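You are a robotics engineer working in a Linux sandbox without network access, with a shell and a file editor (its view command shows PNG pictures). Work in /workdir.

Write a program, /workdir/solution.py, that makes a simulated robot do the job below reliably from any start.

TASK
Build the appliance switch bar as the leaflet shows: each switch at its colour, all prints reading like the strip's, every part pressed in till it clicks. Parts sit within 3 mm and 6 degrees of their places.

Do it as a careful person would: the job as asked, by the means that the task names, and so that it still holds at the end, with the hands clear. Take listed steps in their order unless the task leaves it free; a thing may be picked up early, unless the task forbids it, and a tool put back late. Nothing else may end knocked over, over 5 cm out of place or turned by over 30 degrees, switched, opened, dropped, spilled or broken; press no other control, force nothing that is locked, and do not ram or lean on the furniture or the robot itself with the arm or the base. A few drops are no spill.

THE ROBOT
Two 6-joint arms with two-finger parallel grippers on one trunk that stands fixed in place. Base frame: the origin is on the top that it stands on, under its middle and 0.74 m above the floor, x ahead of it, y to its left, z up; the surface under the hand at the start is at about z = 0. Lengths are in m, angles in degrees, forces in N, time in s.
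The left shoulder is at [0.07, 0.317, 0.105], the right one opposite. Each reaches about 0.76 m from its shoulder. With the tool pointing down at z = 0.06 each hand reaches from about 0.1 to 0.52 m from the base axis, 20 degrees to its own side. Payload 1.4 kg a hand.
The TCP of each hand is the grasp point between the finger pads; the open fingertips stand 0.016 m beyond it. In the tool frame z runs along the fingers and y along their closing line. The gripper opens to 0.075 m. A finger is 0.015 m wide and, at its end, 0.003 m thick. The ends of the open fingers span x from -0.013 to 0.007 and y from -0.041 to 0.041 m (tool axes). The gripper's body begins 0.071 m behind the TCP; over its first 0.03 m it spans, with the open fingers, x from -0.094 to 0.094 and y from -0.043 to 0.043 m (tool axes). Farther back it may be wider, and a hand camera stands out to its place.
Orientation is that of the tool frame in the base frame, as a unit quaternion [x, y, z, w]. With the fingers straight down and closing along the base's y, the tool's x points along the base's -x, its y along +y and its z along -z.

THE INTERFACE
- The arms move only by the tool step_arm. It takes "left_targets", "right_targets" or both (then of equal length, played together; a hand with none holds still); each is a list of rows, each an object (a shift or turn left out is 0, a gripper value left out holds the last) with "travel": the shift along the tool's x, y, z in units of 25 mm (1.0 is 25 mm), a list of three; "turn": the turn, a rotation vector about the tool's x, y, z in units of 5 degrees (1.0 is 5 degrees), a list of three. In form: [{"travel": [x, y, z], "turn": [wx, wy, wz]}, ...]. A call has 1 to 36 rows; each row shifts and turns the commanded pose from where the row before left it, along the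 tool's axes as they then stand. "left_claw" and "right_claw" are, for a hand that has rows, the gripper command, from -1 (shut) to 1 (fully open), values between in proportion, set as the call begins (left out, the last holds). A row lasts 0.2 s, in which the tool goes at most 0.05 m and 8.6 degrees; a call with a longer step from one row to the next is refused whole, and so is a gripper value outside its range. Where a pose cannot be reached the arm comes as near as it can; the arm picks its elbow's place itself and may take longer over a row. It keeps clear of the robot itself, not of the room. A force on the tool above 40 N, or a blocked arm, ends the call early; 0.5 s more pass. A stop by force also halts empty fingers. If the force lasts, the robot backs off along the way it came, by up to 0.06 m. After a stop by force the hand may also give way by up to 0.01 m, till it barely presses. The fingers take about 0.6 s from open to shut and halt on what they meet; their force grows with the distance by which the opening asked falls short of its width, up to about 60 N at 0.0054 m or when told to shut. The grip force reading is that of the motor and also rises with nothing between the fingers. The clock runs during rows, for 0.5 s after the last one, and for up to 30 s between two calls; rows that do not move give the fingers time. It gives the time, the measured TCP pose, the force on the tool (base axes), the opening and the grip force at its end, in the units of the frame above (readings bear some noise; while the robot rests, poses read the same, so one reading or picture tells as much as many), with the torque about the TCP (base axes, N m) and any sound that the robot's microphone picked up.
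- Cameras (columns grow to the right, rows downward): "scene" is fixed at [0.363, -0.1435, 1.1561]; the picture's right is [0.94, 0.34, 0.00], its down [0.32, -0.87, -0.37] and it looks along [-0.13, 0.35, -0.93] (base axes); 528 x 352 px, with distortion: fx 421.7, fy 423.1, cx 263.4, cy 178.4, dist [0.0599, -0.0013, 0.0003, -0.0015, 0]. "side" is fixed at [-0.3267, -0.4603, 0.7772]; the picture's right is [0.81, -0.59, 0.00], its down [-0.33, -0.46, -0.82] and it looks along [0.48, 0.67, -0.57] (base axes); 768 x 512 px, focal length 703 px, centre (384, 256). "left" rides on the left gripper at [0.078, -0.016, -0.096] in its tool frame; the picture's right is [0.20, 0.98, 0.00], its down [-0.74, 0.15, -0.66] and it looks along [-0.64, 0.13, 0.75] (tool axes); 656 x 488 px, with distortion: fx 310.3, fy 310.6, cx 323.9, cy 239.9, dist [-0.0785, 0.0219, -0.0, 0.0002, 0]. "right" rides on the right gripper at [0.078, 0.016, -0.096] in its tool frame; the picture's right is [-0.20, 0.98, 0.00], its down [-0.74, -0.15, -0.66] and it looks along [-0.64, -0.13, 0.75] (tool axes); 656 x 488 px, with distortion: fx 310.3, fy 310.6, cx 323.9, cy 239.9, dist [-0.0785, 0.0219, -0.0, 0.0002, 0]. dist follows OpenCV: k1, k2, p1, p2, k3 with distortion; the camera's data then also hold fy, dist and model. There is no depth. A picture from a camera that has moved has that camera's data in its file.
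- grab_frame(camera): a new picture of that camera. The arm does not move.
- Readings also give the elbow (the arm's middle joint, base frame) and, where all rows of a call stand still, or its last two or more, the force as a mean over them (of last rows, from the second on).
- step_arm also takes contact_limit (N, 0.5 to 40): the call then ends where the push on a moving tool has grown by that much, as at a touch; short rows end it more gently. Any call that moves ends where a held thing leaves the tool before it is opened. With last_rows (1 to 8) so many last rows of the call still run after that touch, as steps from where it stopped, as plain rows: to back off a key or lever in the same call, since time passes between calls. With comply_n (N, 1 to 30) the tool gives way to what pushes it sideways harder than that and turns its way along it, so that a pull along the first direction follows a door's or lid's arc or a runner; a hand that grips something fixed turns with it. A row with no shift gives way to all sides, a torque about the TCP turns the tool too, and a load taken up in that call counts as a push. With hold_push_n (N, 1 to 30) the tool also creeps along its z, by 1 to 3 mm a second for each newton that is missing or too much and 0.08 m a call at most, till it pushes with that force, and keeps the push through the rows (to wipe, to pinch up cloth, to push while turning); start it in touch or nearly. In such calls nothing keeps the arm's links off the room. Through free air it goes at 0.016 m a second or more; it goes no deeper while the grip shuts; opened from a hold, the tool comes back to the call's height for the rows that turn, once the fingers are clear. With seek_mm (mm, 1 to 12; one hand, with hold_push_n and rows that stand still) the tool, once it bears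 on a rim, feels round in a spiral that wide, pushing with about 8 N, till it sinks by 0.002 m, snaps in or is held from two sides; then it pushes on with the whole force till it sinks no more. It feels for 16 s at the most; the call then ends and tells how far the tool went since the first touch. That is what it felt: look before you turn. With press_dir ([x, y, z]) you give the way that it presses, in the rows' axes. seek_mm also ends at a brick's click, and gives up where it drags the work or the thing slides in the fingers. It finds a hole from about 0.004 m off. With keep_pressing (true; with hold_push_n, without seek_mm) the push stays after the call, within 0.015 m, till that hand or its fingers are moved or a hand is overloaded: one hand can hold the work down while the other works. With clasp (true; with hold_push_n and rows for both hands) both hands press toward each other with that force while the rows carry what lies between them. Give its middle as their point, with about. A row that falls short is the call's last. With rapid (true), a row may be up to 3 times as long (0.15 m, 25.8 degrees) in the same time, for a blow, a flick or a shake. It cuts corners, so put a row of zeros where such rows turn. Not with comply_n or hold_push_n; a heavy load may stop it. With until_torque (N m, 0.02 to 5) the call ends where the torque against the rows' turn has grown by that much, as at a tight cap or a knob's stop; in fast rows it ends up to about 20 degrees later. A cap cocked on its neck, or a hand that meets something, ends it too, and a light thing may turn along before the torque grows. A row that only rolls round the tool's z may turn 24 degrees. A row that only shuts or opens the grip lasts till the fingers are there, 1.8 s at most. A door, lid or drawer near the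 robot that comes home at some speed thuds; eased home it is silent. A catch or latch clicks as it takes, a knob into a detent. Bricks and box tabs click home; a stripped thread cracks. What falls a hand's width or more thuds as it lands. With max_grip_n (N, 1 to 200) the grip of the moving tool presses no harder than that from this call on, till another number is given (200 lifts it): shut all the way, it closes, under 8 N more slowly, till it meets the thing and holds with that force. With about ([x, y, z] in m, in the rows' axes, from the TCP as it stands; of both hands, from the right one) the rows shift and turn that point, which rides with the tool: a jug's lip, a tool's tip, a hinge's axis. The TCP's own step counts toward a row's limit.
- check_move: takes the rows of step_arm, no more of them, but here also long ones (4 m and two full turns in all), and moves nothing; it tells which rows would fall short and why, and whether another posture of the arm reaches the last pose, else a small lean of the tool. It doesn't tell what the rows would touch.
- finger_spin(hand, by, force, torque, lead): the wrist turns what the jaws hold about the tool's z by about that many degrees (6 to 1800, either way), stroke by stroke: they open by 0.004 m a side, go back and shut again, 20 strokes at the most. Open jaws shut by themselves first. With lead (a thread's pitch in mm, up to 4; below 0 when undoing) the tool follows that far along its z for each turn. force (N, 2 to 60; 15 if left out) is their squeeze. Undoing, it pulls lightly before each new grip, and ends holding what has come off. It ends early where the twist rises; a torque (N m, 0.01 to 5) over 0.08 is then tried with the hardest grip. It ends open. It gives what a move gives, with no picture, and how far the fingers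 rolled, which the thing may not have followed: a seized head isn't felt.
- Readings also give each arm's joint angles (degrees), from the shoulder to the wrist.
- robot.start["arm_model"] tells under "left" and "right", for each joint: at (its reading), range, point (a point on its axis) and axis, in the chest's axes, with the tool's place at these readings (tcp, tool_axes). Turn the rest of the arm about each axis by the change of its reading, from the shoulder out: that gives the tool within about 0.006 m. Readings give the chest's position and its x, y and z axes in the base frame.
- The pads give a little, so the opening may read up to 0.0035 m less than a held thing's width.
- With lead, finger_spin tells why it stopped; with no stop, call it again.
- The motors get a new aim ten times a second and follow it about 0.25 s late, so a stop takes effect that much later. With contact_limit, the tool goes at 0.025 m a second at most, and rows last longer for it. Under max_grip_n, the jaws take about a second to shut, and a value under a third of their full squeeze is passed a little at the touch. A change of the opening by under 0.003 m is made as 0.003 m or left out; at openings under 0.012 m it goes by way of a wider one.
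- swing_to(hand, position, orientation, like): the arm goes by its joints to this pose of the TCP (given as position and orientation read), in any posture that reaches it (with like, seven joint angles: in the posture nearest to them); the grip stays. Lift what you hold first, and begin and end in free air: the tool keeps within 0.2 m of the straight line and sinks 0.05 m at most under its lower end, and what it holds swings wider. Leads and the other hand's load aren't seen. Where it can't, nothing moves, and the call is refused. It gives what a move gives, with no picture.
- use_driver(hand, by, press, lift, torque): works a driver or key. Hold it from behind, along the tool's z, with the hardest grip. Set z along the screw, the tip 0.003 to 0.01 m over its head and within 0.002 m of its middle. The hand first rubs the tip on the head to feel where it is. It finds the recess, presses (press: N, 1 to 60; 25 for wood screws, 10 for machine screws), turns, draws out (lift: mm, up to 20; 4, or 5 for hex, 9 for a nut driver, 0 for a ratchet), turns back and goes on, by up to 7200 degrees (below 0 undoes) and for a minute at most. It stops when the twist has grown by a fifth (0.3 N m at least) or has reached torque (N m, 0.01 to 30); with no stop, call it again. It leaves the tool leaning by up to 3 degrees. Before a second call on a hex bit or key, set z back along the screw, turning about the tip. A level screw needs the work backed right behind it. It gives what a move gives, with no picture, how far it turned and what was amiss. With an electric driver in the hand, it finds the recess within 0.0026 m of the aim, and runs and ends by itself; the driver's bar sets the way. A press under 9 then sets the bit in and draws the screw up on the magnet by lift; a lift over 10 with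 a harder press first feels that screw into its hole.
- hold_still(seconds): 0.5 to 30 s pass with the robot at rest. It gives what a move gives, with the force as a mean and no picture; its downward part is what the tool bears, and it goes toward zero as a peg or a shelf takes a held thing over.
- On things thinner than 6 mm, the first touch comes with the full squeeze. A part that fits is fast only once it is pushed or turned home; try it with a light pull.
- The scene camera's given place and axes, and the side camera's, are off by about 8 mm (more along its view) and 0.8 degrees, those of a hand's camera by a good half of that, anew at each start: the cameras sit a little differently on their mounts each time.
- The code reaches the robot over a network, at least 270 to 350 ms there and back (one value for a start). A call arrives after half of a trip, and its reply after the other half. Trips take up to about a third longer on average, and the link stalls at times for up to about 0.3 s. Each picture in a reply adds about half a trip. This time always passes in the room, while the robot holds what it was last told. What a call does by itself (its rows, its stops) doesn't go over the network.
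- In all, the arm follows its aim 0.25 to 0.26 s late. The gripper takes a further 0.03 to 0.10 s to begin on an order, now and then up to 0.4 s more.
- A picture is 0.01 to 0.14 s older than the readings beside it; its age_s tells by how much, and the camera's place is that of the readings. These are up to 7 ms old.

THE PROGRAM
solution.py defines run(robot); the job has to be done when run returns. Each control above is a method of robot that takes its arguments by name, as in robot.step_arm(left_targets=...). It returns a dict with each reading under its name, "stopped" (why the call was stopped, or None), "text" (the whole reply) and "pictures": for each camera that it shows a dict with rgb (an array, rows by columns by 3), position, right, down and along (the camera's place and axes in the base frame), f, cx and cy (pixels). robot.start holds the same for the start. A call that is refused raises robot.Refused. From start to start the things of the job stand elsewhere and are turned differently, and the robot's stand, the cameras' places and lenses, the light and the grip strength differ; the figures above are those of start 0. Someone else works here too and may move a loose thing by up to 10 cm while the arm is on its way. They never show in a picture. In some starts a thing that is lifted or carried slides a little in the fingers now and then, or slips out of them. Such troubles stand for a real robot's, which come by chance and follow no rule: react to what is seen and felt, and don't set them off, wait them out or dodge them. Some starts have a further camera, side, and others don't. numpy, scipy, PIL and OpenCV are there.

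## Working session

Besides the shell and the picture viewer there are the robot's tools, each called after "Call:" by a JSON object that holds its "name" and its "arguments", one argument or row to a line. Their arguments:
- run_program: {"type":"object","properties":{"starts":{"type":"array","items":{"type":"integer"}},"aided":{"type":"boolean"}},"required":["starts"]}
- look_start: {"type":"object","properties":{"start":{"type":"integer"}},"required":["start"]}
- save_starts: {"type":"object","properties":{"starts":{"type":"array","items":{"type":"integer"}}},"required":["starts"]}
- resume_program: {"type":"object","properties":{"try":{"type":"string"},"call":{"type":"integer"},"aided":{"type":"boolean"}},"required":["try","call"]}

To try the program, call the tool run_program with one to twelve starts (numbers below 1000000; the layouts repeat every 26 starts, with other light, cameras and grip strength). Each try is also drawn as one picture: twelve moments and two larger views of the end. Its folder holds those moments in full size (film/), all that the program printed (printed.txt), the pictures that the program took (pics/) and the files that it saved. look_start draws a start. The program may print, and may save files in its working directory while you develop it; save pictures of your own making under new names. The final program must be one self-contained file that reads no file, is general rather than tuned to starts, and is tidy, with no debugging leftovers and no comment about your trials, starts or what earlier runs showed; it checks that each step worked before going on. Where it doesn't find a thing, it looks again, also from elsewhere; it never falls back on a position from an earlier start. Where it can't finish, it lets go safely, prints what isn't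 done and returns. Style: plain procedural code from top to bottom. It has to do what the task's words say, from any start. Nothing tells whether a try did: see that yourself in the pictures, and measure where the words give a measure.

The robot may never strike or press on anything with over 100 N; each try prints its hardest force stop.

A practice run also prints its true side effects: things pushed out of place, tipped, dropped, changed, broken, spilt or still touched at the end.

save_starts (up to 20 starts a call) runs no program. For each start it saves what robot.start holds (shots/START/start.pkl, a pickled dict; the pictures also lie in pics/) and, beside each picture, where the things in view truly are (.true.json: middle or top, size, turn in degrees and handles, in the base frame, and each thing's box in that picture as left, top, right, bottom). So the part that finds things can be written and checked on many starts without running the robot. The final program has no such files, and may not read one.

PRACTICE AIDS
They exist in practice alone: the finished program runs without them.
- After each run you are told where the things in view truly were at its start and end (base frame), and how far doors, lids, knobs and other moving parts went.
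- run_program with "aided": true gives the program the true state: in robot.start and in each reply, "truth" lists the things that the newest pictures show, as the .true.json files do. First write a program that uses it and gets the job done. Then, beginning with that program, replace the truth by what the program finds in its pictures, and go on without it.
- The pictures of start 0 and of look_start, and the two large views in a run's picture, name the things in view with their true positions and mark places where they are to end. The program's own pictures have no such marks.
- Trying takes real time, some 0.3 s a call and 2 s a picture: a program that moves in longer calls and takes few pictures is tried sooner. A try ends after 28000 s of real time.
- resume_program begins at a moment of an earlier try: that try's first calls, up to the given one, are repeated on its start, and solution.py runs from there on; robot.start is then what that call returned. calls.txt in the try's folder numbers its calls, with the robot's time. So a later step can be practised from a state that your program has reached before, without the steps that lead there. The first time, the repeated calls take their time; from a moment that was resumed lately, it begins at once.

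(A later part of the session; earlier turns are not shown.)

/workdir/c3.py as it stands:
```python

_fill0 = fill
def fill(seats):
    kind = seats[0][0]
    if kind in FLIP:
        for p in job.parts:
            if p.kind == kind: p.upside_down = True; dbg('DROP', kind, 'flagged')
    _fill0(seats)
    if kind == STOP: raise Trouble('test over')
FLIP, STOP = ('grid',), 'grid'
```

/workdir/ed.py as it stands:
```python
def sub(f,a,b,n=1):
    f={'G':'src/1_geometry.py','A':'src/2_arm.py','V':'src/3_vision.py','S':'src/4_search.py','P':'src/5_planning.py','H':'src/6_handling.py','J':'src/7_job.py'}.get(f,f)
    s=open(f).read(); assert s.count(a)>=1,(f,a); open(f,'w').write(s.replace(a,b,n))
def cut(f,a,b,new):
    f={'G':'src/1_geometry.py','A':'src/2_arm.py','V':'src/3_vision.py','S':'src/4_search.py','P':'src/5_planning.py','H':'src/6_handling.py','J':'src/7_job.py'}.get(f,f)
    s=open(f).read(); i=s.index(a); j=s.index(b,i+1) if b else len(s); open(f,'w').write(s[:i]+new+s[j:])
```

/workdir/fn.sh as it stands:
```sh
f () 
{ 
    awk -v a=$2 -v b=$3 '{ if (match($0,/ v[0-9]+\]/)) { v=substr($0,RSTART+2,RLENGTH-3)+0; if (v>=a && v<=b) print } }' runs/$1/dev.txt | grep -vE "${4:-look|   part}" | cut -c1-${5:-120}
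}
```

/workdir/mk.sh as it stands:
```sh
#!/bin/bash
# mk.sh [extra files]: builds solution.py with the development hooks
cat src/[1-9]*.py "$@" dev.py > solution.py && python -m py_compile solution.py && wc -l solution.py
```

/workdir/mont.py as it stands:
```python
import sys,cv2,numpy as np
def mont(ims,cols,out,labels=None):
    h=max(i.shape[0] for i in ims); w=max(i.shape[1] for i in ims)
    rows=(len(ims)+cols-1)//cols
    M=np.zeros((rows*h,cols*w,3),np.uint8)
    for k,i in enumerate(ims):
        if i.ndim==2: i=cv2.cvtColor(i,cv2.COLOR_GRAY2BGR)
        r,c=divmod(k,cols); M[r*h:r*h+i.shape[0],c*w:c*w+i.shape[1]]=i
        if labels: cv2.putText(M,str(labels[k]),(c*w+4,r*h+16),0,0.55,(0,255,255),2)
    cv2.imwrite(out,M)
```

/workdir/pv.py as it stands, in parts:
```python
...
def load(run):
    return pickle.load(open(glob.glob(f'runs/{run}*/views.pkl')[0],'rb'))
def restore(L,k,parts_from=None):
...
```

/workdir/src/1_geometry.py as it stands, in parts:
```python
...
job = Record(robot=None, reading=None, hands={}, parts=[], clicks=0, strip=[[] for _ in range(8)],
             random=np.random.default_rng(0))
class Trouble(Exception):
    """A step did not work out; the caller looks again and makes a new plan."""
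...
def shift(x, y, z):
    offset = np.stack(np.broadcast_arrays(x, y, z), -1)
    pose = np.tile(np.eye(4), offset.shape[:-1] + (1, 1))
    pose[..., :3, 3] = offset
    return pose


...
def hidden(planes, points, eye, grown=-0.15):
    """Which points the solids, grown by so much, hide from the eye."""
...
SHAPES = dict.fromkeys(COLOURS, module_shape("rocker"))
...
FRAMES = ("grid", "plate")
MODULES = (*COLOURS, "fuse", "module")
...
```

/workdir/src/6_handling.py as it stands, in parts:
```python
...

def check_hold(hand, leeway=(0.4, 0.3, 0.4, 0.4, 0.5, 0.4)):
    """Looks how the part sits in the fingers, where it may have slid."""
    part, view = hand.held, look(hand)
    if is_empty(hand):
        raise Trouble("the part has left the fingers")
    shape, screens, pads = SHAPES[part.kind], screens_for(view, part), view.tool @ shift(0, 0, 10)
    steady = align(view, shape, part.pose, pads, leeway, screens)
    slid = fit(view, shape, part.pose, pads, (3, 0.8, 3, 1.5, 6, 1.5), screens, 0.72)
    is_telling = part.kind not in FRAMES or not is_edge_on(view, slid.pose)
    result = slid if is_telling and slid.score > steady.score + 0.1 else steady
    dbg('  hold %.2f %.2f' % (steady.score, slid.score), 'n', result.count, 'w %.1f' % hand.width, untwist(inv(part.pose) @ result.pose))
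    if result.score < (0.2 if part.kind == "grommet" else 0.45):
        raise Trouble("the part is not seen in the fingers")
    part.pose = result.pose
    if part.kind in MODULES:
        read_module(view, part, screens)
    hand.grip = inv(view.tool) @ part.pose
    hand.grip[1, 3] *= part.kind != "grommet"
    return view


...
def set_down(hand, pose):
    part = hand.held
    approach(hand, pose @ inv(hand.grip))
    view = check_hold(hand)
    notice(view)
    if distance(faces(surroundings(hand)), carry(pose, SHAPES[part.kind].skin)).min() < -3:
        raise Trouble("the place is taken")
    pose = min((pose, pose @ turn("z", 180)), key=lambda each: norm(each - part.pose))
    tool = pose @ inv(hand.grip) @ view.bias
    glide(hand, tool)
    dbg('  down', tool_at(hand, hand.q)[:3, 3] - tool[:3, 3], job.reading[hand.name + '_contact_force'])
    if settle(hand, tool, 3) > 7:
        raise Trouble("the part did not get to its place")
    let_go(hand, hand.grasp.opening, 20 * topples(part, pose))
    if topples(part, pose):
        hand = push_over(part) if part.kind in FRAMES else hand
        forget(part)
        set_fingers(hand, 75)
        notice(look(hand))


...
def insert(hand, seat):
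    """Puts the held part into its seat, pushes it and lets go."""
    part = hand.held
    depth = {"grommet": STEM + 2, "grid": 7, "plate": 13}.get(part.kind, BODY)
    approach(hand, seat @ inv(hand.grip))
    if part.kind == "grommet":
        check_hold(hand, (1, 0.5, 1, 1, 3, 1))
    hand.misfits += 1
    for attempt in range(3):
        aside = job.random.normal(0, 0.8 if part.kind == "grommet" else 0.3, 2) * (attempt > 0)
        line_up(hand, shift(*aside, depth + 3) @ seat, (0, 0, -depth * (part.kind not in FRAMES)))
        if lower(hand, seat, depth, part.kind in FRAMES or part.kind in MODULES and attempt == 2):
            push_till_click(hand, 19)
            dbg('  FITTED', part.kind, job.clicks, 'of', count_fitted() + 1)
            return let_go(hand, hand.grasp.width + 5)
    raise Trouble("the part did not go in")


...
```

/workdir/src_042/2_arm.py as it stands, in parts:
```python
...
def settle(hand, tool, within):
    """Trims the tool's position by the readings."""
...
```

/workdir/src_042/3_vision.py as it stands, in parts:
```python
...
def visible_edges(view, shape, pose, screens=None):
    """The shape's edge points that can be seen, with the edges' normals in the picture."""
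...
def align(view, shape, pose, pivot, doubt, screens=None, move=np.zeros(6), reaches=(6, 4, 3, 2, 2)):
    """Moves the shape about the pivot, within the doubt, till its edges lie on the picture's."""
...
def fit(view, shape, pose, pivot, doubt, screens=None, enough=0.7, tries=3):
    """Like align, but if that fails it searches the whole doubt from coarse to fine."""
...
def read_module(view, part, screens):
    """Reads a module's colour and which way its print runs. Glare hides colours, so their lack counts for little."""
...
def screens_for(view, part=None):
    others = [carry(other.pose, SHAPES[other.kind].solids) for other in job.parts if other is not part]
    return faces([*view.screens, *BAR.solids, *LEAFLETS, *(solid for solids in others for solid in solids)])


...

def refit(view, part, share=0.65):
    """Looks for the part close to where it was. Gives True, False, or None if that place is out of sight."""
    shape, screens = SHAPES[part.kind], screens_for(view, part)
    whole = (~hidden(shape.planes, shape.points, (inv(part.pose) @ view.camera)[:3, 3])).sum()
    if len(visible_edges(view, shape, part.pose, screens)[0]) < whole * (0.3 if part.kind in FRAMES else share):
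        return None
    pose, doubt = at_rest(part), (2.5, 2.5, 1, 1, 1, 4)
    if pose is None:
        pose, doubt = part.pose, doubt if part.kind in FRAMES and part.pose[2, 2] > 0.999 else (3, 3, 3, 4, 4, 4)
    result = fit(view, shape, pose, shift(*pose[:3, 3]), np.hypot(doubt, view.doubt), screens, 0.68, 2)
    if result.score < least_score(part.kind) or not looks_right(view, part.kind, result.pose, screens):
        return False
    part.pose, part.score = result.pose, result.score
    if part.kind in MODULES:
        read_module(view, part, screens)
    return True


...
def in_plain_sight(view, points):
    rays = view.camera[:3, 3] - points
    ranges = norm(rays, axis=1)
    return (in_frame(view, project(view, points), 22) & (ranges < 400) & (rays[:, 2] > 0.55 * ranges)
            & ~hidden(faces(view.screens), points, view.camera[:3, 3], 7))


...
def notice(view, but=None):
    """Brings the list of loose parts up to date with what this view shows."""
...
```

```bash
cd /workdir; sed -n 1,290p src/3_vision.py
```

```text
# ---------------------------------------------------------------- fitting shapes to pictures

def make_view(picture, camera=None):
    """An undistorted picture with its camera's pose and maps of its edges by direction."""
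    lens = np.array([(picture["f"], 0, picture["cx"]), (0, picture.get("fy", picture["f"]), picture["cy"]), (0, 0, 1)])
    size = picture["rgb"].shape[1::-1]
    distortion = np.array(picture.get("dist", np.zeros(5)), float)
    maps = cv2.initUndistortRectifyMap(lens, distortion, None, lens, size, cv2.CV_32F)
    rgb = cv2.remap(picture["rgb"].astype(np.float32), *maps, cv2.INTER_CUBIC, borderMode=cv2.BORDER_REPLICATE)
    rgb = cv2.GaussianBlur(np.clip(rgb, 0, 255), (0, 0), 0.6)
    if camera is None:
        camera = shift(*np.multiply(picture["position"], 1000))
        axes = np.transpose([picture[k] for k in ("right", "down", "along")])
        camera[:3, :3] = Rotation.from_matrix(axes).as_matrix()
    return Record(rgb=rgb, lens=lens, size=np.array(size), camera=camera, screens=[], edge_maps={})


def edge_maps(view, blur):
    if 0 not in view.edge_maps:
        soft = cv2.GaussianBlur(np.sqrt(view.rgb + 8), (0, 0), 0.7)
        dx, dy = (cv2.Sobel(soft, cv2.CV_32F, k, 1 - k, scale=1 / 8) for k in (1, 0))
        xx, xy, yy = ((a * b).sum(2) for a, b in ((dx, dx), (dx, dy), (dy, dy)))
        strength, angle = (xx + yy) / (xx + yy + 0.12), np.arctan2(2 * xy, xx - yy)
        view.edge_maps[0] = [strength * np.maximum(np.cos(angle - np.float32(k * np.pi / 4)), 0) ** 2 for k in range(8)]
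    if blur not in view.edge_maps:
        kernel = cv2.getStructuringElement(cv2.MORPH_ELLIPSE, (blur | 1, blur | 1))
        maps = np.array([cv2.GaussianBlur(cv2.dilate(one, kernel), (0, 0), blur / 2) for one in view.edge_maps[0]])
        maps -= 0.6 * maps.mean(0)
        maps[:, [0, -1]] = maps[:, :, [0, -1]] = 0
        view.edge_maps[blur] = maps
    return view.edge_maps[blur]


def project(view, points, pose=np.eye(4)):
    seen = carry(inv(view.camera) @ pose, points) @ view.lens.T
    return seen[..., :2] / np.maximum(seen[..., 2:], 1e-3)


def in_frame(view, pixels, border):
    return ((pixels > border) & (pixels < view.size - 1 - border)).all(-1)


def colours_at(view, pixels):
    pixels = np.atleast_3d(pixels.astype(np.float32)).reshape(len(pixels), -1, 2)
    return cv2.remap(view.rgb, pixels, None, cv2.INTER_LINEAR, borderMode=cv2.BORDER_REPLICATE)


def visible_edges(view, shape, pose, screens=None):
    """The shape's edge points that can be seen, with the edges' normals in the picture."""
    pixels = project(view, shape.points, pose)
    along = project(view, shape.points + shape.directions, pose) - pixels
    length = norm(along, axis=1)
    shown = in_frame(view, pixels, 4) & (length > 0.15)
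    if shape.planes is not None:
        shown[shown] = ~hidden(shape.planes, shape.points[shown], (inv(pose) @ view.camera)[:3, 3])
    if screens is not None:
        shown[shown] = ~hidden(screens, carry(pose, shape.points[shown]), view.camera[:3, 3])
    return shape.points[shown], along[shown, ::-1] * (-1, 1) / length[shown, None]


def rate(view, shape, poses, blur, screens=None, most=160):
    """How well each of some like poses of the shape lies on the picture's edges."""
    points, normals = visible_edges(view, shape, poses[0], screens)
    if len(points) < 12:
        return np.zeros(len(poses))
    every = len(points) // most + 1
    layer = np.round(np.arctan2(normals[::every, 1], normals[::every, 0]) * 8 / np.pi).astype(int) % 8

    def score(some):
        x, y = np.moveaxis(np.clip(project(view, points[::every], some) + 0.5, 0, view.size - 1).astype(int), -1, 0)
        return edge_maps(view, blur)[layer, y, x].mean(1)

    return in_batches(score, poses)


def edge_offsets(view, pixels, normals, reach):
    """How far along its normal the picture has an edge for each pixel, and how far to trust it."""
    steps = np.arange(-reach - 2.0, reach + 3)
    across = pixels[:, None] + steps[:, None] * normals[:, None]
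    profile = sum(colours_at(view, across + k * normals[:, None, ::-1] * (-1, 1)) for k in (-2, 0, 2)) / 3
    slope = norm(profile[:, 2:] - profile[:, :-2], axis=2) / 2
    middle = slope[:, 1:-1]
    contrast = middle / np.sqrt(profile[:, 2:-2].mean(2) / 128 + 0.15)
    peaks = (middle >= slope[:, :-2]) & (middle > slope[:, 2:]) & (contrast > 4.5)
    merit = peaks * np.sqrt(contrast) * np.exp(-(steps[2:-2] / reach) ** 2)
    row, best = np.arange(len(pixels)), merit.argmax(1)
    a, b, c = (slope[row, best + k] for k in range(3))
    trust = peaks[row, best] * np.minimum(1, contrast[row, best] / 16)
    return np.where(trust > 0, steps[best + 2] + 0.5 * (a - c) / np.minimum(a - 2 * b + c, -1e-6), 0), trust


def align(view, shape, pose, pivot, doubt, screens=None, move=np.zeros(6), reaches=(6, 4, 3, 2, 2)):
    """Moves the shape about the pivot, within the doubt, till its edges lie on the picture's."""
    local, prior = inv(pivot) @ pose, np.diag(1 / np.square(doubt))
    for reach in reaches:
        points, normals = visible_edges(view, shape, pivot @ twist(move) @ local, screens)
        if len(points) < 12:
            return Record(pose=pose, score=0, count=0)
        pixels = project(view, points, pivot @ twist(move) @ local)
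        offsets, trust = edge_offsets(view, pixels, normals, reach)
        nudged = project(view, points, pivot @ twist(move + np.eye(6) * 0.01) @ local)
        slope = ((nudged - pixels) * normals).sum(2).T / 0.01
        change = np.zeros(6)
        for _ in range(4):
            misses = offsets - slope @ change
            weights = trust / (1 + (misses * 4 / reach) ** 2) ** 2 * 4 / reach ** 2
            knowledge = slope.T @ (slope * weights[:, None])
            change = np.linalg.solve(knowledge + prior, slope.T @ (weights * offsets) - prior @ move)
        move = move + change
    hits = (trust > 0) & (np.abs(misses) < 0.8)
    return Record(pose=pivot @ twist(move) @ local, score=hits.mean(), count=len(points), knowledge=knowledge)


def best_of(fits):
    return max(fits, key=lambda one: one.score, default=None)


def fit(view, shape, pose, pivot, doubt, screens=None, enough=0.7, tries=3):
    """Like align, but if that fails it searches the whole doubt from coarse to fine."""
    doubt = np.array(doubt, float)
    best = align(view, shape, pose, pivot, doubt, screens)
    for _ in range(tries):
        if best.score >= enough:
            break
        moves = np.zeros((1, 6))
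        for blur, share in ((9, 1), (5, 0.4), (3, 0.15)):
            parents = moves[job.random.integers(len(moves), size=2500)]
            moves = np.r_[moves, parents + job.random.normal(size=parents.shape) * doubt * share]
            moves = moves[np.argsort(-rate(view, shape, pivot @ twist(moves) @ inv(pivot) @ pose, blur, screens))[:12]]
        best = best_of([best] + [align(view, shape, pose, pivot, doubt, screens, move) for move in moves[[0, 5]]])
    return best


def calibrate_mount(hand, view):
    """Finds where the camera sits on the gripper from the edges of the fingers."""
    edges = []
    for side, corners in ((-1, [(7.44, 2.83, 15.96), (6.8, 0, 15.96), (7.57, 7.74, -11.82), (7.62, 21.11, -44),
                                (-4.98, -0.4, 14.61), (-45.9, 2.05, -32)]),
                          (1, [(7.77, 2.69, 15.7), (6.78, 0, 15.7), (8.08, 7.29, -11.96), (8.21, 22.11, -48),
                               (-4.59, -0.38, 14.54), (-45.5, 1.83, -32)])):
        corners = (np.array(corners) + (0, hand.width / 2, 0)) * (1, side * hand.side, 1)
        edges += list(corners[[(0, 2), (2, 3), (0, 1), (4, 5)], :])
    points, directions = spread_along(edges, 1)
    fingers = Record(points=points, directions=directions, planes=None)
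    view.camera = hand.mount
    result = fit(view, fingers, np.eye(4), shift(*hand.mount[:3, 3]), (5, 5, 5, 0.3, 0.3, 0.3), enough=0.9)
    if result.score > 0.6:
        hand.mount = inv(result.pose) @ hand.mount
    return result.score > 0.6


def built_shape():
    """The bar with all that has been fitted to it so far."""
    pieces = [(BAR, np.eye(4))]
    pieces += [(SHAPES[part.kind], part.pose) for part in job.parts if part.fitted and part.kind != "grommet"]
    return Record(points=np.concatenate([carry(pose, shape.points) for shape, pose in pieces]),
                  directions=np.concatenate([shape.directions @ pose[:3, :3].T for shape, pose in pieces]),
                  planes=faces(np.concatenate([carry(pose, shape.solids) for shape, pose in pieces])))


def fit_bar(view, bar, tool, doubt, screens, thorough):
    """Most of the bar's edges run along it and still match when it is off lengthwise, so slid fits are tried too."""
    first = fit(view, bar, np.eye(4), tool, doubt, screens, *((0.82, 10) if thorough else (0.65, 2)))
    moves = untwist(inv(tool) @ shift((-6, -3, 3, 6), 0, 0) @ first.pose @ tool)
    slid = best_of(align(view, bar, np.eye(4), tool, doubt, screens, move) for move in moves)
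    return slid if slid.score > first.score + 0.04 else first


def look(hand):
    """A picture from the hand, placed by the bar where that is in sight, else by the arm's model."""
    picture = take_picture(hand.name)
    tool = tool_at(hand, hand.q)
    view = make_view(picture, tool @ hand.mount)
    gripper = list(gripper_solids(hand.width))
    held = [] if hand.held is None else list(carry(hand.grip, SHAPES[hand.held.kind].solids))
    screens = faces([*carry(tool, np.array(gripper + held)), *arm_solids(hand, hand.q)[:-2], *LEAFLETS])
    slope = sensitivity(hand, hand.q)
    floor = np.array([0.45, 0.45, 0.45, 0.17, 0.17, 0.17])
    doubt = np.sqrt(np.diag(slope @ hand.doubt @ slope.T) + 4 * floor ** 2)
    bar = built_shape()
    view.placed = False
    if len(visible_edges(view, bar, np.eye(4), screens)[0]) > 70:
        result = fit_bar(view, bar, tool, doubt, screens, not hand.calibrated)
        view.placed = result.score > (0.5 if hand.calibrated else 0.62) and result.count > 70
        if view.placed:
            tool = inv(result.pose) @ tool
            learn(hand, hand.q, tool, np.diag(floor ** 2) + 4 * inv(result.knowledge + np.eye(6) * 1e-3))
    view.hand, view.tool, view.camera = hand, tool, tool @ hand.mount
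    view.bias = inv(tool) @ tool_at(hand, hand.q)
    if hand.held is not None:
        hand.held.pose = tool @ hand.grip
    view.screens = [*carry(tool, np.array(gripper)), *arm_solids(hand, hand.q)[:-2]]
    view.doubt = np.where(view.placed, floor * 2, doubt)
    if view.placed:
        read_strip(view)
    return view


def search_bar(view):
    """The best fit of the bar on the bench, if any, in the frame that the view's camera is given in."""
    places = lattice(np.arange(120, 460, 6), np.arange(-150, 520, 6))
    places = places[np.argsort(norm(places - places.mean(0), axis=1))]
    blur = 3 if view.camera[2, 3] > 600 else 9
    board = np.r_[lattice((-150, -138, 138, 150), (-30, 0, 30), [18]), lattice(np.arange(-120, 121, 40), [45], [18])]
    guesses = []
    for angle in np.arange(-126, -53, 4):
        poses = shift(*places.T, 0) @ turn("z", angle)
        poses = poses[in_frame(view, project(view, poses[:, :3, 3]), 20)]
        if len(poses):
            red, green, _ = np.moveaxis(colours_at(view, project(view, board, poses)), -1, 0)
            scores = rate(view, BAR, poses, blur) * (red > 1.13 * green).mean(1)
            guesses += [(scores[k], poses[k]) for k in np.argsort(-scores)[:40:10]]
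    guesses.sort(key=lambda guess: -guess[0])
    doubt = (8, 8, 8, 1, 1, 3) if blur == 3 else (15, 15, 12, 4, 4, 4)
    return best_of(fit(view, BAR, pose, pose, doubt, tries=int(blur > 3))
                   for score, pose in guesses[:12] if score > 0.6 * guesses[0][0])


# ---------------------------------------------------------------- recognising the parts

LEGIBLE = 1000  # the evidence for a module's kind once its print has been read


def hue_name(colours):
    """The rocker colour of each pixel, or "" where it is too pale or too dark for one."""
    hue, saturation, value = cv2.cvtColor(np.float32(colours).reshape(-1, 1, 3) / 255, cv2.COLOR_RGB2HSV)[:, 0].T
    names = np.select([(hue < 14) | (hue > 330), (hue > 38) & (hue < 66) & (saturation > 0.6),
                       (hue > 112) & (hue < 170) & (saturation > 0.42), (hue > 195) & (hue < 250)], COLOURS, "")
    return np.where((saturation > 0.33) & (saturation * value > 0.1), names, "")


def commonest_hue(colours, share):
    names = hue_name(colours)
    best = max(COLOURS, key=lambda name: (names == name).sum())
    return best if (names == best).mean() > share else "fuse"


def read_print(view, pose, kind):
    """1 where the module's print (a word over a bar) is upright, -1 where it is upside down, 0 where illegible."""
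    patch = lattice(np.arange(-7.5, 7.6, 0.5), np.arange(-13, 13.1, 0.5), [FLANGE + (0.25 if kind == "fuse" else 3)])
    grey = colours_at(view, project(view, patch, pose)).mean(2).reshape(31, 53) * (-1 if kind == "yellow" else 1)
    x, y = np.abs(patch[:, 0]).reshape(31, 53)[4:-4, 4:-4], patch[:, 1].reshape(31, 53)[4:-4, 4:-4]
    if kind == "fuse":
        ink = 1.0 * (x < 5.8) * (np.abs(y - 6.4) < 2.3) + (x < 4.8) * (np.abs(y + 7.5) < 0.9)
    else:
        ink = 0.4 * (np.abs(y - 6.3) < 1.7) + (x < 3.6) * (np.abs(y + 7.6) < 1.4)
    grey, *prints = (cv2.GaussianBlur(one, (0, 0), 1) - cv2.GaussianBlur(one, (0, 1), 7)
                     for one in map(np.float32, (grey, ink, ink[:, ::-1])))
    upright, reverse = (cv2.matchTemplate(grey, one, cv2.TM_CCOEFF_NORMED).max() for one in prints)
    return np.sign(upright - reverse) * (max(upright, reverse) > 0.82 and abs(upright - reverse) > 0.1)


def read_module(view, part, screens):
    """Reads a module's colour and which way its print runs. Glare hides colours, so their lack counts for little."""
    eye = (inv(part.pose) @ view.camera)[:3, 3]
    face = lattice(np.arange(-7.5, 8), np.arange(-12.5, 13), [FLANGE + 1.5])
    rim = np.r_[lattice([-9.6, 9.6], np.arange(-12.5, 13), [FLANGE + 1.7]),
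                lattice(np.arange(-7.5, 8), [-14.3, 14.3], [FLANGE + 1.7])]
    outward = np.where(np.abs(rim[:, 0]) > 9, np.sign(rim[:, 0]) * eye[0], np.sign(rim[:, 1]) * eye[1])
    points, facing = np.r_[face, rim], np.r_[np.full(len(face), eye[2] - FLANGE), 2 * outward] / norm(eye)
    pixels = project(view, points, part.pose)
    shown = (facing > 0.25) & in_frame(view, pixels, 2) & ~hidden(SHAPES["module"].planes, points, eye, 0.6)
    shown &= ~hidden(screens, carry(part.pose, points), view.camera[:3, 3], 1)
    area = facing[shown].sum() * (view.lens[0, 0] / norm(eye)) ** 2
    if area < 25:
        return
    kind = commonest_hue(colours_at(view, pixels[shown]), 0.35)
    way = read_print(view, part.pose, kind) if shown[:len(face)].mean() > 0.85 and area > 150 else 0
    evidence = LEGIBLE if way else min(area, 600) if kind != "fuse" else 25 * (area > 250)
    if evidence > 0.7 * part.evidence:
        part.kind, part.evidence = kind, evidence
    if way < 0:
        part.pose = part.pose @ turn("z", 180)


def read_strip(view):
    """Notes the colour of the strip's mark at each slot that is in full view; a fuse has none."""
    screens = screens_for(view)
    for x, votes in zip(SLOTS, job.strip):
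        points = lattice(x + np.arange(-8, 9, 4), (-38, -35.5), [18.2])
        pixels = project(view, points)
        if in_frame(view, pixels, 4).all() and not hidden(screens, points, view.camera[:3, 3]).any():
            votes.append(commonest_hue(colours_at(view, pixels), 0.5))


def screens_for(view, part=None):
    others = [carry(other.pose, SHAPES[other.kind].solids) for other in job.parts if other is not part]
    return faces([*view.screens, *BAR.solids, *LEAFLETS, *(solid for solids in others for solid in solids)])
```

```bash
cd /workdir; export OMP_NUM_THREADS=1; python - <<'E'
from ed import *
sub('V','''def refit(view, part, share=0.65):''','''def best_lengthwise(view, shape, result, screens):
    """A frame that runs out of the picture also matches when slid along itself. Gives the fit that explains most."""
    slid = [align(view, shape, pose, pose, (3, 1, 1, 0.5, 0.5, 0.5), screens)
            for pose in result.pose @ shift(np.arange(-15, 16) * 5.2, 0, 0)]
    return max([result, *slid], key=lambda one: one.count * (2 * one.score - 1) + 12 * (one is result))


def refit(view, part, share=0.65):''')
sub('V','''screens, 0.68, 2)
    if result.score <''','''screens, 0.68, 2)
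    if part.kind in FRAMES:
        result = best_lengthwise(view, shape, result, screens)
    if result.score <''')
E
cat > q2.py <<'E'
from pv import *
import time
for d in sys.argv[1:]:
  L=load(d[5:]); s=''
  for k in range(len(L)):
    e=L[k]
    if not any(p.kind in FRAMES and not p.fitted and not h for p,h in zip(e['parts'],e['held'])): continue
    v=restore(pickle.loads(pickle.dumps(L[k:k+1])),0)
    for p in job.parts:
        if p.kind in FRAMES and not p.fitted and p is not v.hand.held:
            shape,screens=SHAPES[p.kind],screens_for(v,p)
            whole = (~hidden(shape.planes, shape.points, (inv(p.pose) @ v.camera)[:3, 3])).sum()
            if len(visible_edges(v, shape, p.pose, screens)[0]) < whole * 0.3: continue
            if not (in_plain_sight(v,p.pose[None,:3,3])[0]): continue
            r=fit(v,shape,p.pose,shift(*p.pose[:3,3]),np.hypot((2.5,2.5,1,1,1,4),v.doubt),screens,0.68,2)
            t=time.time(); b=best_lengthwise(v,shape,r,screens)
            s+=' .' if b is r else ' [v%d %s %.0f: %.2f/%d -> %.2f/%d]'%(k,p.kind,(inv(r.pose)@b.pose)[0,3],r.score,r.count,b.score,b.count)
  print(d,s,'%.1fs'%(time.time()-t),flush=True)
E
(python q2.py runs/044* runs/036* > o0.txt & python q2.py runs/037* > o1.txt; wait); cat o0.txt o1.txt
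```

```text
runs/044_start100  . . . . . . . 0.5s
runs/044_start88  . . . . . . . . . . . . . . 0.5s
runs/044_start96  . . . . . . . . . 1.1s
runs/044_start97  . . . [v13 plate 2: 0.76/255 -> 0.80/257] . . . . . . . . . [v61 grid -26: 0.84/287 -> 0.95/264] [v65 grid -26: 0.88/277 -> 0.98/262] [v66 grid -26: 0.91/329 -> 0.94/368] . . 0.4s
runs/036_start78  . . . . . . . . . . . . . . . . 0.3s
runs/036_start79  . . . . . . . . . . [v63 plate -24: 0.89/208 -> 0.91/214] [v85 plate -2: 0.87/285 -> 0.89/287] [v86 plate -2: 0.86/278 -> 0.89/282] . . . . . . 0.2s
runs/036_start80  . . . . . . . . . . . . . 0.3s
runs/036_start81  . . . . . . . [v123 plate 3: 0.88/294 -> 0.91/294] . 0.3s
runs/036_start82  . . . . . . . . . . . 0.2s
runs/036_start83  . . . . . . . . . . . . . . 0.2s
runs/036_start84  . [v6 plate 30: 0.62/267 -> 0.65/255] . . [v14 plate 31: 0.56/298 -> 0.60/253] . . . . . . . . . . 0.3s
runs/036_start85  . . . . . . . . . . . . . . . 0.3s
runs/036_start86  . . . . . . . . . . . . [v133 plate 1: 0.70/317 -> 0.75/317] . . 0.3s
runs/036_start87  . . . . . . . . . . . . . . . [v136 plate -8: 0.89/198 -> 0.91/209] . . . [v151 plate 4: 0.86/246 -> 0.95/240] 0.3s
runs/036_start88  . . . . . . . . . . . . . . . . . [v129 plate 0: 0.82/297 -> 0.85/298] . . . . . . . . . . 0.3s
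runs/036_start89  . . . . . . . . . 0.3s
runs/037_start100  . . . . . . [v86 plate 3: 0.71/282 -> 0.77/281] . . . 0.3s
runs/037_start88  . . . . . . . . . . . 0.2s
runs/037_start90  . . . . . . . 0.3s
runs/037_start91  . . . . . . . . . . 0.3s
runs/037_start92  . . . . . . . . . . . . . . . . . . . . . . . . . 0.2s
runs/037_start93  . . . . . . . . . . . . . 0.2s
runs/037_start94  . . . . . . 2.5s
runs/037_start95  . . [v7 plate 6: 0.74/292 -> 0.83/301] [v8 plate 3: 0.74/383 -> 0.85/380] . . . . . [v72 plate 2: 0.81/287 -> 0.89/284] [v73 plate 2: 0.83/289 -> 0.91/287] [v74 plate 2: 0.79/287 -> 0.86/286] . . . . . . 2.8s
runs/037_start96  . . . . . . . . . . 0.2s
runs/037_start97  . . . . . . . . . . . . . . . 0.3s
runs/037_start98  . . . . . . . 0.2s
runs/037_start99  . . . . . . . . . . . . 0.2s
```

```bash
cd /workdir; export OMP_NUM_THREADS=1; python - <<'E'
from ed import *
cut('V','def best_lengthwise','def refit(view','''def best_lengthwise(view, shape, result, screens):
    """A frame that runs out of the picture also matches when slid along itself, so its cross edges have to tell."""
    across = np.abs(shape.directions[:, 0]) < 0.7
    ribs = Record(points=shape.points[across], directions=shape.directions[across], planes=shape.planes)
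    fits = [align(view, ribs, pose, pose, (3, 0.2, 0.2, 0.1, 0.1, 0.1), screens)
            for pose in result.pose @ shift(np.r_[0:16, -15:0] * 5.2, 0, 0)]
    best = max(fits, key=lambda one: one.count * (2 * one.score - 1) + 14 * (one is fits[0]))
    if best is fits[0] or best.score < 0.65:
        return result
    return align(view, shape, best.pose, best.pose, (2, 2, 1, 1, 1, 1), screens)


''')
E
(python q2.py runs/044* runs/036* > o0.txt & python q2.py runs/037* runs/042* runs/038* > o1.txt; wait); cat o0.txt o1.txt | grep '\['
```

```text
runs/044_start97  . . . . . . . . . . . . . . . [v66 grid -26: 0.91/329 -> 0.95/368] . . 0.2s
runs/036_start78  . . . . . . . . . . . . . . [v120 plate -28: 0.86/304 -> 0.84/300] . 0.1s
runs/036_start80  . . . . . . . . . . [v136 plate -28: 0.81/306 -> 0.82/294] . . 0.1s
runs/036_start85  . . . . . . . . . . . . [v102 plate -28: 0.86/306 -> 0.84/300] . . 0.1s
runs/036_start87  . . . . . . . . . . . . . . . . . . . [v151 plate 5: 0.86/246 -> 0.95/211] 0.1s
runs/037_start88  . . . . . . [v103 plate -29: 0.77/326 -> 0.76/322] . [v105 plate -29: 0.78/327 -> 0.75/323] [v106 plate -29: 0.78/325 -> 0.77/321] . 0.1s
runs/037_start91  . . . . . . . [v79 plate -28: 0.76/317 -> 0.74/317] [v80 plate -29: 0.78/318 -> 0.76/314] . 0.1s
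runs/037_start92  . . . . . . . . . . . . . . . . . . . [v94 plate -30: 0.73/310 -> 0.70/306] [v95 plate -30: 0.82/312 -> 0.81/308] [v96 plate -30: 0.82/319 -> 0.80/311] . . . 0.1s
runs/037_start93  . . . . . . . . . [v85 plate -29: 0.86/337 -> 0.86/326] [v86 plate -29: 0.77/340 -> 0.77/328] . . 0.1s
runs/037_start95  . . [v7 plate 6: 0.74/292 -> 0.92/300] . . . . . . . . . . . . . . . 2.5s
runs/037_start96  . . . . . . . . [v118 plate -30: 0.75/335 -> 0.72/334] . 0.1s
runs/037_start99  . . . . . . . . . [v95 plate -31: 0.76/304 -> 0.76/303] [v96 plate -31: 0.80/303 -> 0.78/302] . 0.1s
runs/042_start100  . [v16 grid -4: 0.82/409 -> 0.99/412] . 0.2s
runs/038_start95  . . . . . . . . [v77 plate 5: 0.76/297 -> 0.86/290] . . . . . . . 0.1s
```

```bash
cd /workdir; export OMP_NUM_THREADS=1; python - <<'E'
from ed import *
cut('V','def best_lengthwise','def refit(view','''def best_lengthwise(view, shape, result, screens):
    """A frame that runs out of the picture also matches when slid along itself. Gives the fit that explains most."""
    slid = [align(view, shape, pose, pose, (3, 1, 1, 0.5, 0.5, 0.5), screens)
            for pose in result.pose @ shift(np.arange(-15, 16) * 5.2, 0, 0)]
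    return max([result, *slid], key=lambda one: one.count * (2 * one.score - 1) + 25 * (one is result))


''')
sub('H','''def check_hold(hand, leeway=(0.4, 0.3, 0.4, 0.4, 0.5, 0.4)):''','''def check_hold(hand, leeway=(0.4, 0.3, 0.4, 0.4, 0.5, 0.4), must_see=True):''')
sub('H','''    if result.score < (0.2 if part.kind == "grommet" else 0.45):
        raise Trouble("the part is not seen in the fingers")
    part.pose = result.pose
    if part.kind in MODULES:
        read_module(view, part, screens)
    hand.grip = inv(view.tool) @ part.pose
    hand.grip[1, 3] *= part.kind != "grommet"
    return view
''','''    if result.score >= (0.2 if part.kind == "grommet" else 0.45):
        part.pose = result.pose
        if part.kind in MODULES:
            read_module(view, part, screens)
        hand.grip = inv(view.tool) @ part.pose
        hand.grip[1, 3] *= part.kind != "grommet"
    elif must_see:
        raise Trouble("the part is not seen in the fingers")
    return view
''')
sub('H','''    view = check_hold(hand)
    notice(view)
''','''    view = check_hold(hand, must_see=False)
    notice(view)
''')
E
grep -n "misfits" src/*.py; (python q2.py runs/044* runs/036* > o0.txt & python q2.py runs/037* runs/042* runs/038* > o1.txt; wait); cat o0.txt o1.txt | grep '\['
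```

```text
src/6_handling.py:60:    hand.held, hand.grasp, hand.source, hand.misfits, part.misses = part, grasp, tool @ inv(view.bias), 0, 0
src/6_handling.py:214:    hand.misfits += 1
src/7_job.py:74:    place = choose_place(hand, plan, is_right and hand.misfits < 2)
runs/044_start97  . . . . . . . . . . . . . [v61 grid -26: 0.84/287 -> 0.95/264] [v65 grid -26: 0.88/277 -> 0.98/262] [v66 grid -26: 0.91/329 -> 0.94/368] . . 0.5s
runs/036_start86  . . . . . . . . . . . . [v133 plate 1: 0.70/317 -> 0.75/317] . . 0.2s
runs/036_start87  . . . . . . . . . . . . . . . . . . . [v151 plate 4: 0.86/246 -> 0.95/240] 0.3s
runs/037_start100  . . . . . . [v86 plate 3: 0.71/282 -> 0.77/281] . . . 0.3s
runs/037_start95  . . [v7 plate 6: 0.74/292 -> 0.83/301] [v8 plate 3: 0.74/383 -> 0.85/380] . . . . . [v72 plate 2: 0.81/287 -> 0.89/284] [v73 plate 2: 0.83/289 -> 0.91/287] [v74 plate 2: 0.79/287 -> 0.86/286] . . . . . . 3.0s
runs/042_start100  . [v16 grid -4: 0.82/409 -> 0.99/411] . 0.4s
runs/038_start94  . . . . . . . . . . . . [v145 plate 2: 0.77/214 -> 0.86/211] . . . . . . . . . . . . . . . . . . . . . . . . . . . . . . . . [v216 plate 3: 0.76/307 -> 0.82/296] . . . . . . . . . . . . . . . . . . . . [v272 plate -26: 0.65/247 -> 0.72/252] . . . . . . . . . . . . . [v305 plate 1: 0.77/218 -> 0.83/216] . . . . . . . . . . . . . 0.4s
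runs/038_start95  . . [v14 plate 4: 0.70/300 -> 0.77/305] . . . . [v76 plate 4: 0.75/307 -> 0.83/302] [v77 plate 4: 0.76/297 -> 0.86/289] [v78 plate 6: 0.76/292 -> 0.87/284] . . . . . . 0.4s
```

```bash
cd /workdir; export OMP_NUM_THREADS=1; sed -i 's/hand\.misfits/hand.tries/g' src/*.py; python - <<'E'
from ed import *
sub('H','''    if part.kind == "grommet":
        check_hold(hand, (1, 0.5, 1, 1, 3, 1))
    hand.tries += 1
''','''    hand.tries += 1
    if part.kind == "grommet":
        check_hold(hand, (1, 0.5, 1, 1, 3, 1))
''')
sub('H','''    if settle(hand, tool, 3) > 7:
''','''    hand.tries += 1
    if settle(hand, tool, 3) > 7 and hand.tries < 5:
''')
E
cat c1.py c2.py; sed -i "s/^FLIP, STOP = .*/FLIP, STOP = ('plate',), 'none'/" c3.py; ./mk.sh c3.py
```

```text
_CH = Record(rnd=None, n={}, on=False)
_follow0, _step0, _travel0 = follow, step, travel
def travel(hand, *a, **k):
    _CH.on = hand.held is not None
    try: return _travel0(hand, *a, **k)
    finally: _CH.on = False
def step(hand, commands, **options):
    if _CH.on and hand.held is not None and len(commands) > 5 and not options:
        if _CH.rnd is None: _CH.rnd = np.random.default_rng(int(abs(job.hands['left'].stand[0, 3]) * 1000))
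        kind = hand.held.kind; group = 'module' if kind in MODULES else kind
        q = unchain(inv(hand.foot) @ np.array(commands)); at = (tool_at(hand, q) @ hand.grip)[:, :3, 3]
        ok = np.arange(len(at)) < len(at) - 4; ok[:2] = False
        if group == 'module': ok &= (np.abs(at[:, 0]) < 180) & (np.abs(at[:, 1]) < 70) | (np.abs(at[:, 0]) < 280) & (at[:, 1] > 70)
        if ok.any() and _CH.n.get(group, 0) < DROPS[group] and _CH.rnd.random() < (0.45 if group == "module" else 1.0):
            _CH.n[group] = _CH.n.get(group, 0) + 1; r = _CH.rnd.choice(np.flatnonzero(ok))
            _step0(hand, commands[:r + 1]); _step0(hand, commands[r:r + 4], **{hand.name + '_claw': 1.0}); _step0(hand, [np.eye(4)] * 5, **{hand.name + '_claw': -1.0})
            hand.anchored = False; dbg('DROP', kind, at[r])
            raise Trouble('left the tool')
    return _step0(hand, commands, **options)
DROPS = dict(module=0, grommet=1, grid=1, plate=0)
2034 solution.py
```

Call:
{"name": "run_program", "arguments": {
  "starts": [94,95,91,92],
  "aided": true
}}

```text
start 94: the program ran to its end; ended at 1663 s after 787 calls; force stops 0; side effects: none; picture: runs/045_start94/film.png
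truly, at the start (base frame, m): cable grommet middle [0.145, 0.23, 0.008], turned 62.0 degrees; cable grommet middle [0.211, 0.227, 0.008], turned 52.0 degrees; grid frame middle [0.42, 0.465, 0.017], turned -90.0 degrees; red oven switch module middle [0.084, 0.062, 0.012], turned 78.0 degrees; blue fridge switch module middle [0.275, 0.573, 0.012], turned 180.0 degrees; green washer switch module middle [0.394, 0.688, 0.012], turned -106.0 degrees; yellow hood switch module middle [0.189, 0.542, 0.012], turned -128.0 degrees; fuse module middle [0.166, 0.442, 0.012], turned -179.0 degrees; fuse module middle [0.183, 0.633, 0.012], turned 93.0 degrees; fuse module middle [0.435, -0.03, 0.012], turned -170.0 degrees; fuse module middle [0.285, 0.75, 0.012], turned 108.0 degrees; clip-on face plate middle [0.42, 0.155, 0.017], turned -90.0 degrees; red tap valve middle [0.415, -0.25, 0.035], turned -90.0 degrees; cross handle middle [0.33, -0.265, 0.007], turned -100.0 degrees; blue tap valve middle [0.415, -0.18, 0.035], turned -90.0 degrees; spout bush middle [0.33, -0.175, 0.011], turned -90.0 degrees
truly, at the end (base frame, m): cable grommet middle [0.285, 0.37, 0.024], turned 14.0 degrees; cable grommet middle [0.285, 0.25, 0.024], turned 51.0 degrees; grid frame middle [0.285, 0.31, 0.053], turned -90.0 degrees; red oven switch module middle [0.285, 0.401, 0.053], turned -90.0 degrees; blue fridge switch module middle [0.285, 0.349, 0.053], turned -90.0 degrees; green washer switch module middle [0.285, 0.297, 0.053], turned -90.0 degrees; yellow hood switch module middle [0.285, 0.245, 0.053], turned -90.0 degrees; fuse module middle [0.285, 0.375, 0.052], turned -90.0 degrees; fuse module middle [0.285, 0.323, 0.052], turned -90.0 degrees; fuse module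 middle [0.285, 0.219, 0.052], turned -90.0 degrees; fuse module middle [0.285, 0.271, 0.052], turned -90.0 degrees; clip-on face plate middle [0.285, 0.31, 0.062], turned -90.0 degrees; pillar base ring middle [0.245, -0.275, 0.004], turned -90.0 degrees; cross handle middle [0.33, -0.265, 0.007], turned -100.0 degrees; blue index button middle [0.245, -0.2, 0.008], turned -90.0 degrees; spout bush middle [0.33, -0.175, 0.011], turned -90.0 degrees

start 95: the program ran to its end; ended at 2232 s after 990 calls; force stops 0; side effects: none; picture: runs/045_start95/film.png
truly, at the start (base frame, m): cable grommet middle [0.415, -0.299, 0.008], turned -47.0 degrees; cable grommet middle [0.191, -0.089, 0.008], turned 111.0 degrees; grid frame middle [0.42, 0.265, 0.017], turned -90.0 degrees; red oven switch module middle [0.339, -0.287, 0.012], turned -149.0 degrees; blue fridge switch module middle [0.294, 0.294, 0.012], turned 23.0 degrees; green washer switch module middle [0.167, 0.305, 0.012], turned -98.0 degrees; yellow hood switch module middle [0.428, 0.53, 0.012], turned -71.0 degrees; fuse module middle [0.144, 0.218, 0.012], turned -156.0 degrees; fuse module middle [0.135, 0.134, 0.012], turned 82.0 degrees; fuse module middle [0.279, -0.072, 0.012], turned 174.0 degrees; fuse module middle [0.262, 0.466, 0.012], turned 89.0 degrees; clip-on face plate middle [0.419, -0.05, 0.017], turned -91.0 degrees; blue tap valve middle [0.415, -0.38, 0.035], turned -90.0 degrees; spout bush middle [0.33, -0.375, 0.011], turned -90.0 degrees; valve shroud middle [0.255, -0.325, 0.017], turned -90.0 degrees; red tap valve middle [0.415, -0.45, 0.035], turned -90.0 degrees
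truly, at the end (base frame, m): cable grommet middle [0.285, 0.17, 0.024], turned -93.0 degrees; cable grommet middle [0.285, 0.05, 0.024], turned -174.0 degrees; grid frame middle [0.285, 0.11, 0.053], turned -90.0 degrees; red oven switch module middle [0.285, 0.201, 0.053], turned -90.0 degrees; blue fridge switch module middle [0.285, 0.149, 0.053], turned -90.0 degrees; green washer switch module middle [0.285, 0.097, 0.053], turned -90.0 degrees; yellow hood switch module middle [0.285, 0.045, 0.053], turned -90.0 degrees; fuse module middle [0.285, 0.071, 0.052], turned -90.0 degrees; fuse module middle [0.285, 0.123, 0.052], turned -90.0 degrees; fuse module middle [0.285, 0.175, 0.052], turned -90.0 degrees; fuse module middle [0.285, 0.019, 0.052], turned -90.0 degrees; clip-on face plate middle [0.285, 0.11, 0.062], turned -90.0 degrees; valve shroud middle [0.255, -0.325, 0.017], turned -90.0 degrees; spout bush middle [0.33, -0.375, 0.011], turned -90.0 degrees; blue index button middle [0.245, -0.4, 0.008], turned -90.0 degrees; blue tap valve middle [0.415, -0.38, 0.035], turned -90.0 degrees

start 91: the program ran to its end; ended at 1739 s after 799 calls; force stops 0; side effects: none; picture: runs/045_start91/film.png
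truly, at the start (base frame, m): cable grommet middle [0.246, -0.063, 0.008], turned 52.0 degrees; cable grommet middle [0.337, 0.002, 0.008], turned -151.0 degrees; grid frame middle [0.42, 0.465, 0.017], turned -90.0 degrees; red oven switch module middle [0.202, 0.155, 0.012], turned 113.0 degrees; blue fridge switch module middle [0.288, 0.535, 0.012], turned 135.0 degrees; green washer switch module middle [0.359, 0.493, 0.012], turned -13.0 degrees; yellow hood switch module middle [0.229, 0.73, 0.012], turned -177.0 degrees; fuse module middle [0.105, 0.556, 0.012], turned -6.0 degrees; fuse module middle [0.372, 0.646, 0.012], turned -80.0 degrees; fuse module middle [0.29, 0.063, 0.012], turned -107.0 degrees; fuse module middle [0.165, 0.319, 0.012], turned -41.0 degrees; clip-on face plate middle [0.42, 0.155, 0.017], turned -90.0 degrees; red tap valve middle [0.415, -0.25, 0.035], turned -90.0 degrees; cross handle middle [0.33, -0.265, 0.007], turned -100.0 degrees; blue tap valve middle [0.415, -0.18, 0.035], turned -90.0 degrees; spout bush middle [0.33, -0.175, 0.011], turned -90.0 degrees
truly, at the end (base frame, m): cable grommet middle [0.285, 0.37, 0.024], turned 128.0 degrees; cable grommet middle [0.285, 0.25, 0.024], turned -105.0 degrees; grid frame middle [0.285, 0.31, 0.053], turned -90.0 degrees; red oven switch module middle [0.285, 0.401, 0.053], turned -90.0 degrees; blue fridge switch module middle [0.285, 0.349, 0.053], turned -90.0 degrees; green washer switch module middle [0.285, 0.297, 0.053], turned -90.0 degrees; yellow hood switch module middle [0.285, 0.245, 0.053], turned -90.0 degrees; fuse module middle [0.285, 0.375, 0.052], turned -90.0 degrees; fuse module middle [0.285, 0.323, 0.052], turned -90.0 degrees; fuse module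 middle [0.285, 0.219, 0.052], turned -90.0 degrees; fuse module middle [0.285, 0.271, 0.052], turned -90.0 degrees; clip-on face plate middle [0.285, 0.31, 0.062], turned -90.0 degrees; pillar base ring middle [0.245, -0.275, 0.004], turned -90.0 degrees; cross handle middle [0.33, -0.265, 0.007], turned -100.0 degrees; blue index button middle [0.245, -0.2, 0.008], turned -90.0 degrees; spout bush middle [0.33, -0.175, 0.011], turned -90.0 degrees

start 92: the program ran to its end; ended at 1663 s after 765 calls; force stops 0; side effects: none; picture: runs/045_start92/film.png
truly, at the start (base frame, m): cable grommet middle [0.027, 0.094, 0.008], turned -73.0 degrees; cable grommet middle [0.139, -0.019, 0.008], turned -61.0 degrees; grid frame middle [0.37, 0.315, 0.017], turned -90.0 degrees; red oven switch module middle [0.281, -0.135, 0.012], turned 142.0 degrees; blue fridge switch module middle [0.223, 0.477, 0.012], turned 146.0 degrees; green washer switch module middle [0.157, 0.303, 0.012], turned -46.0 degrees; yellow hood switch module middle [0.291, 0.547, 0.012], turned -3.0 degrees; fuse module middle [0.098, 0.488, 0.012], turned -155.0 degrees; fuse module middle [0.278, 0.341, 0.012], turned -172.0 degrees; fuse module middle [0.317, 0.089, 0.012], turned -18.0 degrees; fuse module middle [0.035, 0.565, 0.012], turned 130.0 degrees; clip-on face plate middle [0.37, 0.005, 0.017], turned -90.0 degrees; blue tap valve middle [0.365, -0.33, 0.035], turned -90.0 degrees; red tap valve middle [0.365, -0.4, 0.035], turned -90.0 degrees; spout bush middle [0.28, -0.325, 0.011], turned -90.0 degrees; leaflet middle [0.534, 0.425, 0.133], turned -90.0 degrees
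truly, at the end (base frame, m): cable grommet middle [0.235, 0.22, 0.024], turned 27.0 degrees; cable grommet middle [0.235, 0.1, 0.024], turned 15.0 degrees; grid frame middle [0.235, 0.16, 0.053], turned -90.0 degrees; red oven switch module middle [0.235, 0.251, 0.053], turned -90.0 degrees; blue fridge switch module middle [0.235, 0.199, 0.053], turned -90.0 degrees; green washer switch module middle [0.235, 0.147, 0.053], turned -90.0 degrees; yellow hood switch module middle [0.235, 0.095, 0.053], turned -90.0 degrees; fuse module middle [0.235, 0.173, 0.052], turned -91.0 degrees; fuse module middle [0.235, 0.225, 0.052], turned -90.0 degrees; fuse module middle [0.235, 0.069, 0.052], turned -90.0 degrees; fuse module middle [0.235, 0.121, 0.052], turned -90.0 degrees; clip-on face plate middle [0.235, 0.16, 0.062], turned -90.0 degrees; spout bush middle [0.28, -0.325, 0.011], turned -90.0 degrees; valve shroud middle [0.205, -0.275, 0.017], turned -90.0 degrees; blue tap valve middle [0.365, -0.33, 0.035], turned -90.0 degrees; blue index button middle [0.195, -0.35, 0.008], turned -90.0 degrees
```

```bash
cd /workdir; . ./fn.sh; python sm.py 045; for s in 94 95 91 92; do grep TRUTH runs/045_start$s/dev.txt | awk '{print $3,$8}' | tr '\n' ' '; echo; done
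```

```text
045_start91 .GRO .GRO? .GRI .lost@25 ..b seek@44 b !did not go in@44 .GRE ....BLU ..b RED ...lost@79 .......YEL .FUS ...FUS ..FUS ..FUS 
   DROP-pla ...PLA?@141 pressx3@142 !did not click@145 ...PLA  real time 1073 cpu 151 mem 277 
045_start92 .GRO .GRO? press@23 .GRI ..BLU ..YEL .nograsp@43 ....RED shove@59 recons .!slip@63 ...GRE ....FUS ..FUS ..FUS? press@105 ..b FUS 
   DROP-pla .!is not seen in fingers@120 .seek@126 PLA?@126 pressx3@127 !did not click@130 ...PLA  real time 1074 cpu 159 mem 282 
045_start94 .GRO .!no clear way for arm@22 .!no clear way for arm@22 .!no clear way for arm@22 .!no clear way for arm@22 shove@22 .GRO .GRI .....b YEL ...BLU ...!slip@68 ....GRE ....RED ..FUS ..FUS ..FUS ....FUS 
   DROP-pla ..PLA?@136 pressx3@137 !did not click@140 ...PLA  real time 1034 cpu 150 mem 283 
045_start95 .GRO ..GRO .GRI .recons .!did not get to its pla@48 !place is taken@49 ..GRE ...RED ..BLU ......!slip@85 ....YEL ..lost@101 .!fingers did not get ro@102 ..!no clear way for arm@105 ...FUS? press@117 .lost@119 ..FUS ..FUS? press@136 ..FUS? press@146 
   DROP-pla ..!slip@153 nograspx7@154 ..PLA?@162 pressx3@163 !did not click@166 ...PLA  real time 1383 cpu 272 mem 308 
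v130] 88 v131] 180 v132] 180 v133] 180 v134] 180 v135] 180 v136] 180 v137] 180 v138] 180 v139] 180 v140] 180 v141] 180 v142] 180 v143] 180 v144] 180 v145] 179 v146] 90 
v150] 88 v151] 180 v152] 180 v153] 180 v154] 180 v155] 180 v156] 180 v157] 180 v158] 179 v159] 180 v160] 180 v161] 180 v162] 179 v163] 180 v164] 180 v165] 180 v166] 180 v167] 180 v168] 179 v169] 180 v170] 180 v171] 179 v172] 90 
v136] 87 v137] 180 v138] 180 v139] 180 v140] 179 v141] 180 v142] 180 v143] 180 v144] 180 v145] 180 v146] 180 v147] 180 v148] 179 v150] 179 v151] 90 
v121] 89 v122] 180 v123] 180 v124] 180 v125] 180 v126] 179 v127] 180 v128] 180 v129] 180 v130] 180 v131] 180 v132] 179 v133] 171 v134] 180 v135] 180 v136] 90 
```

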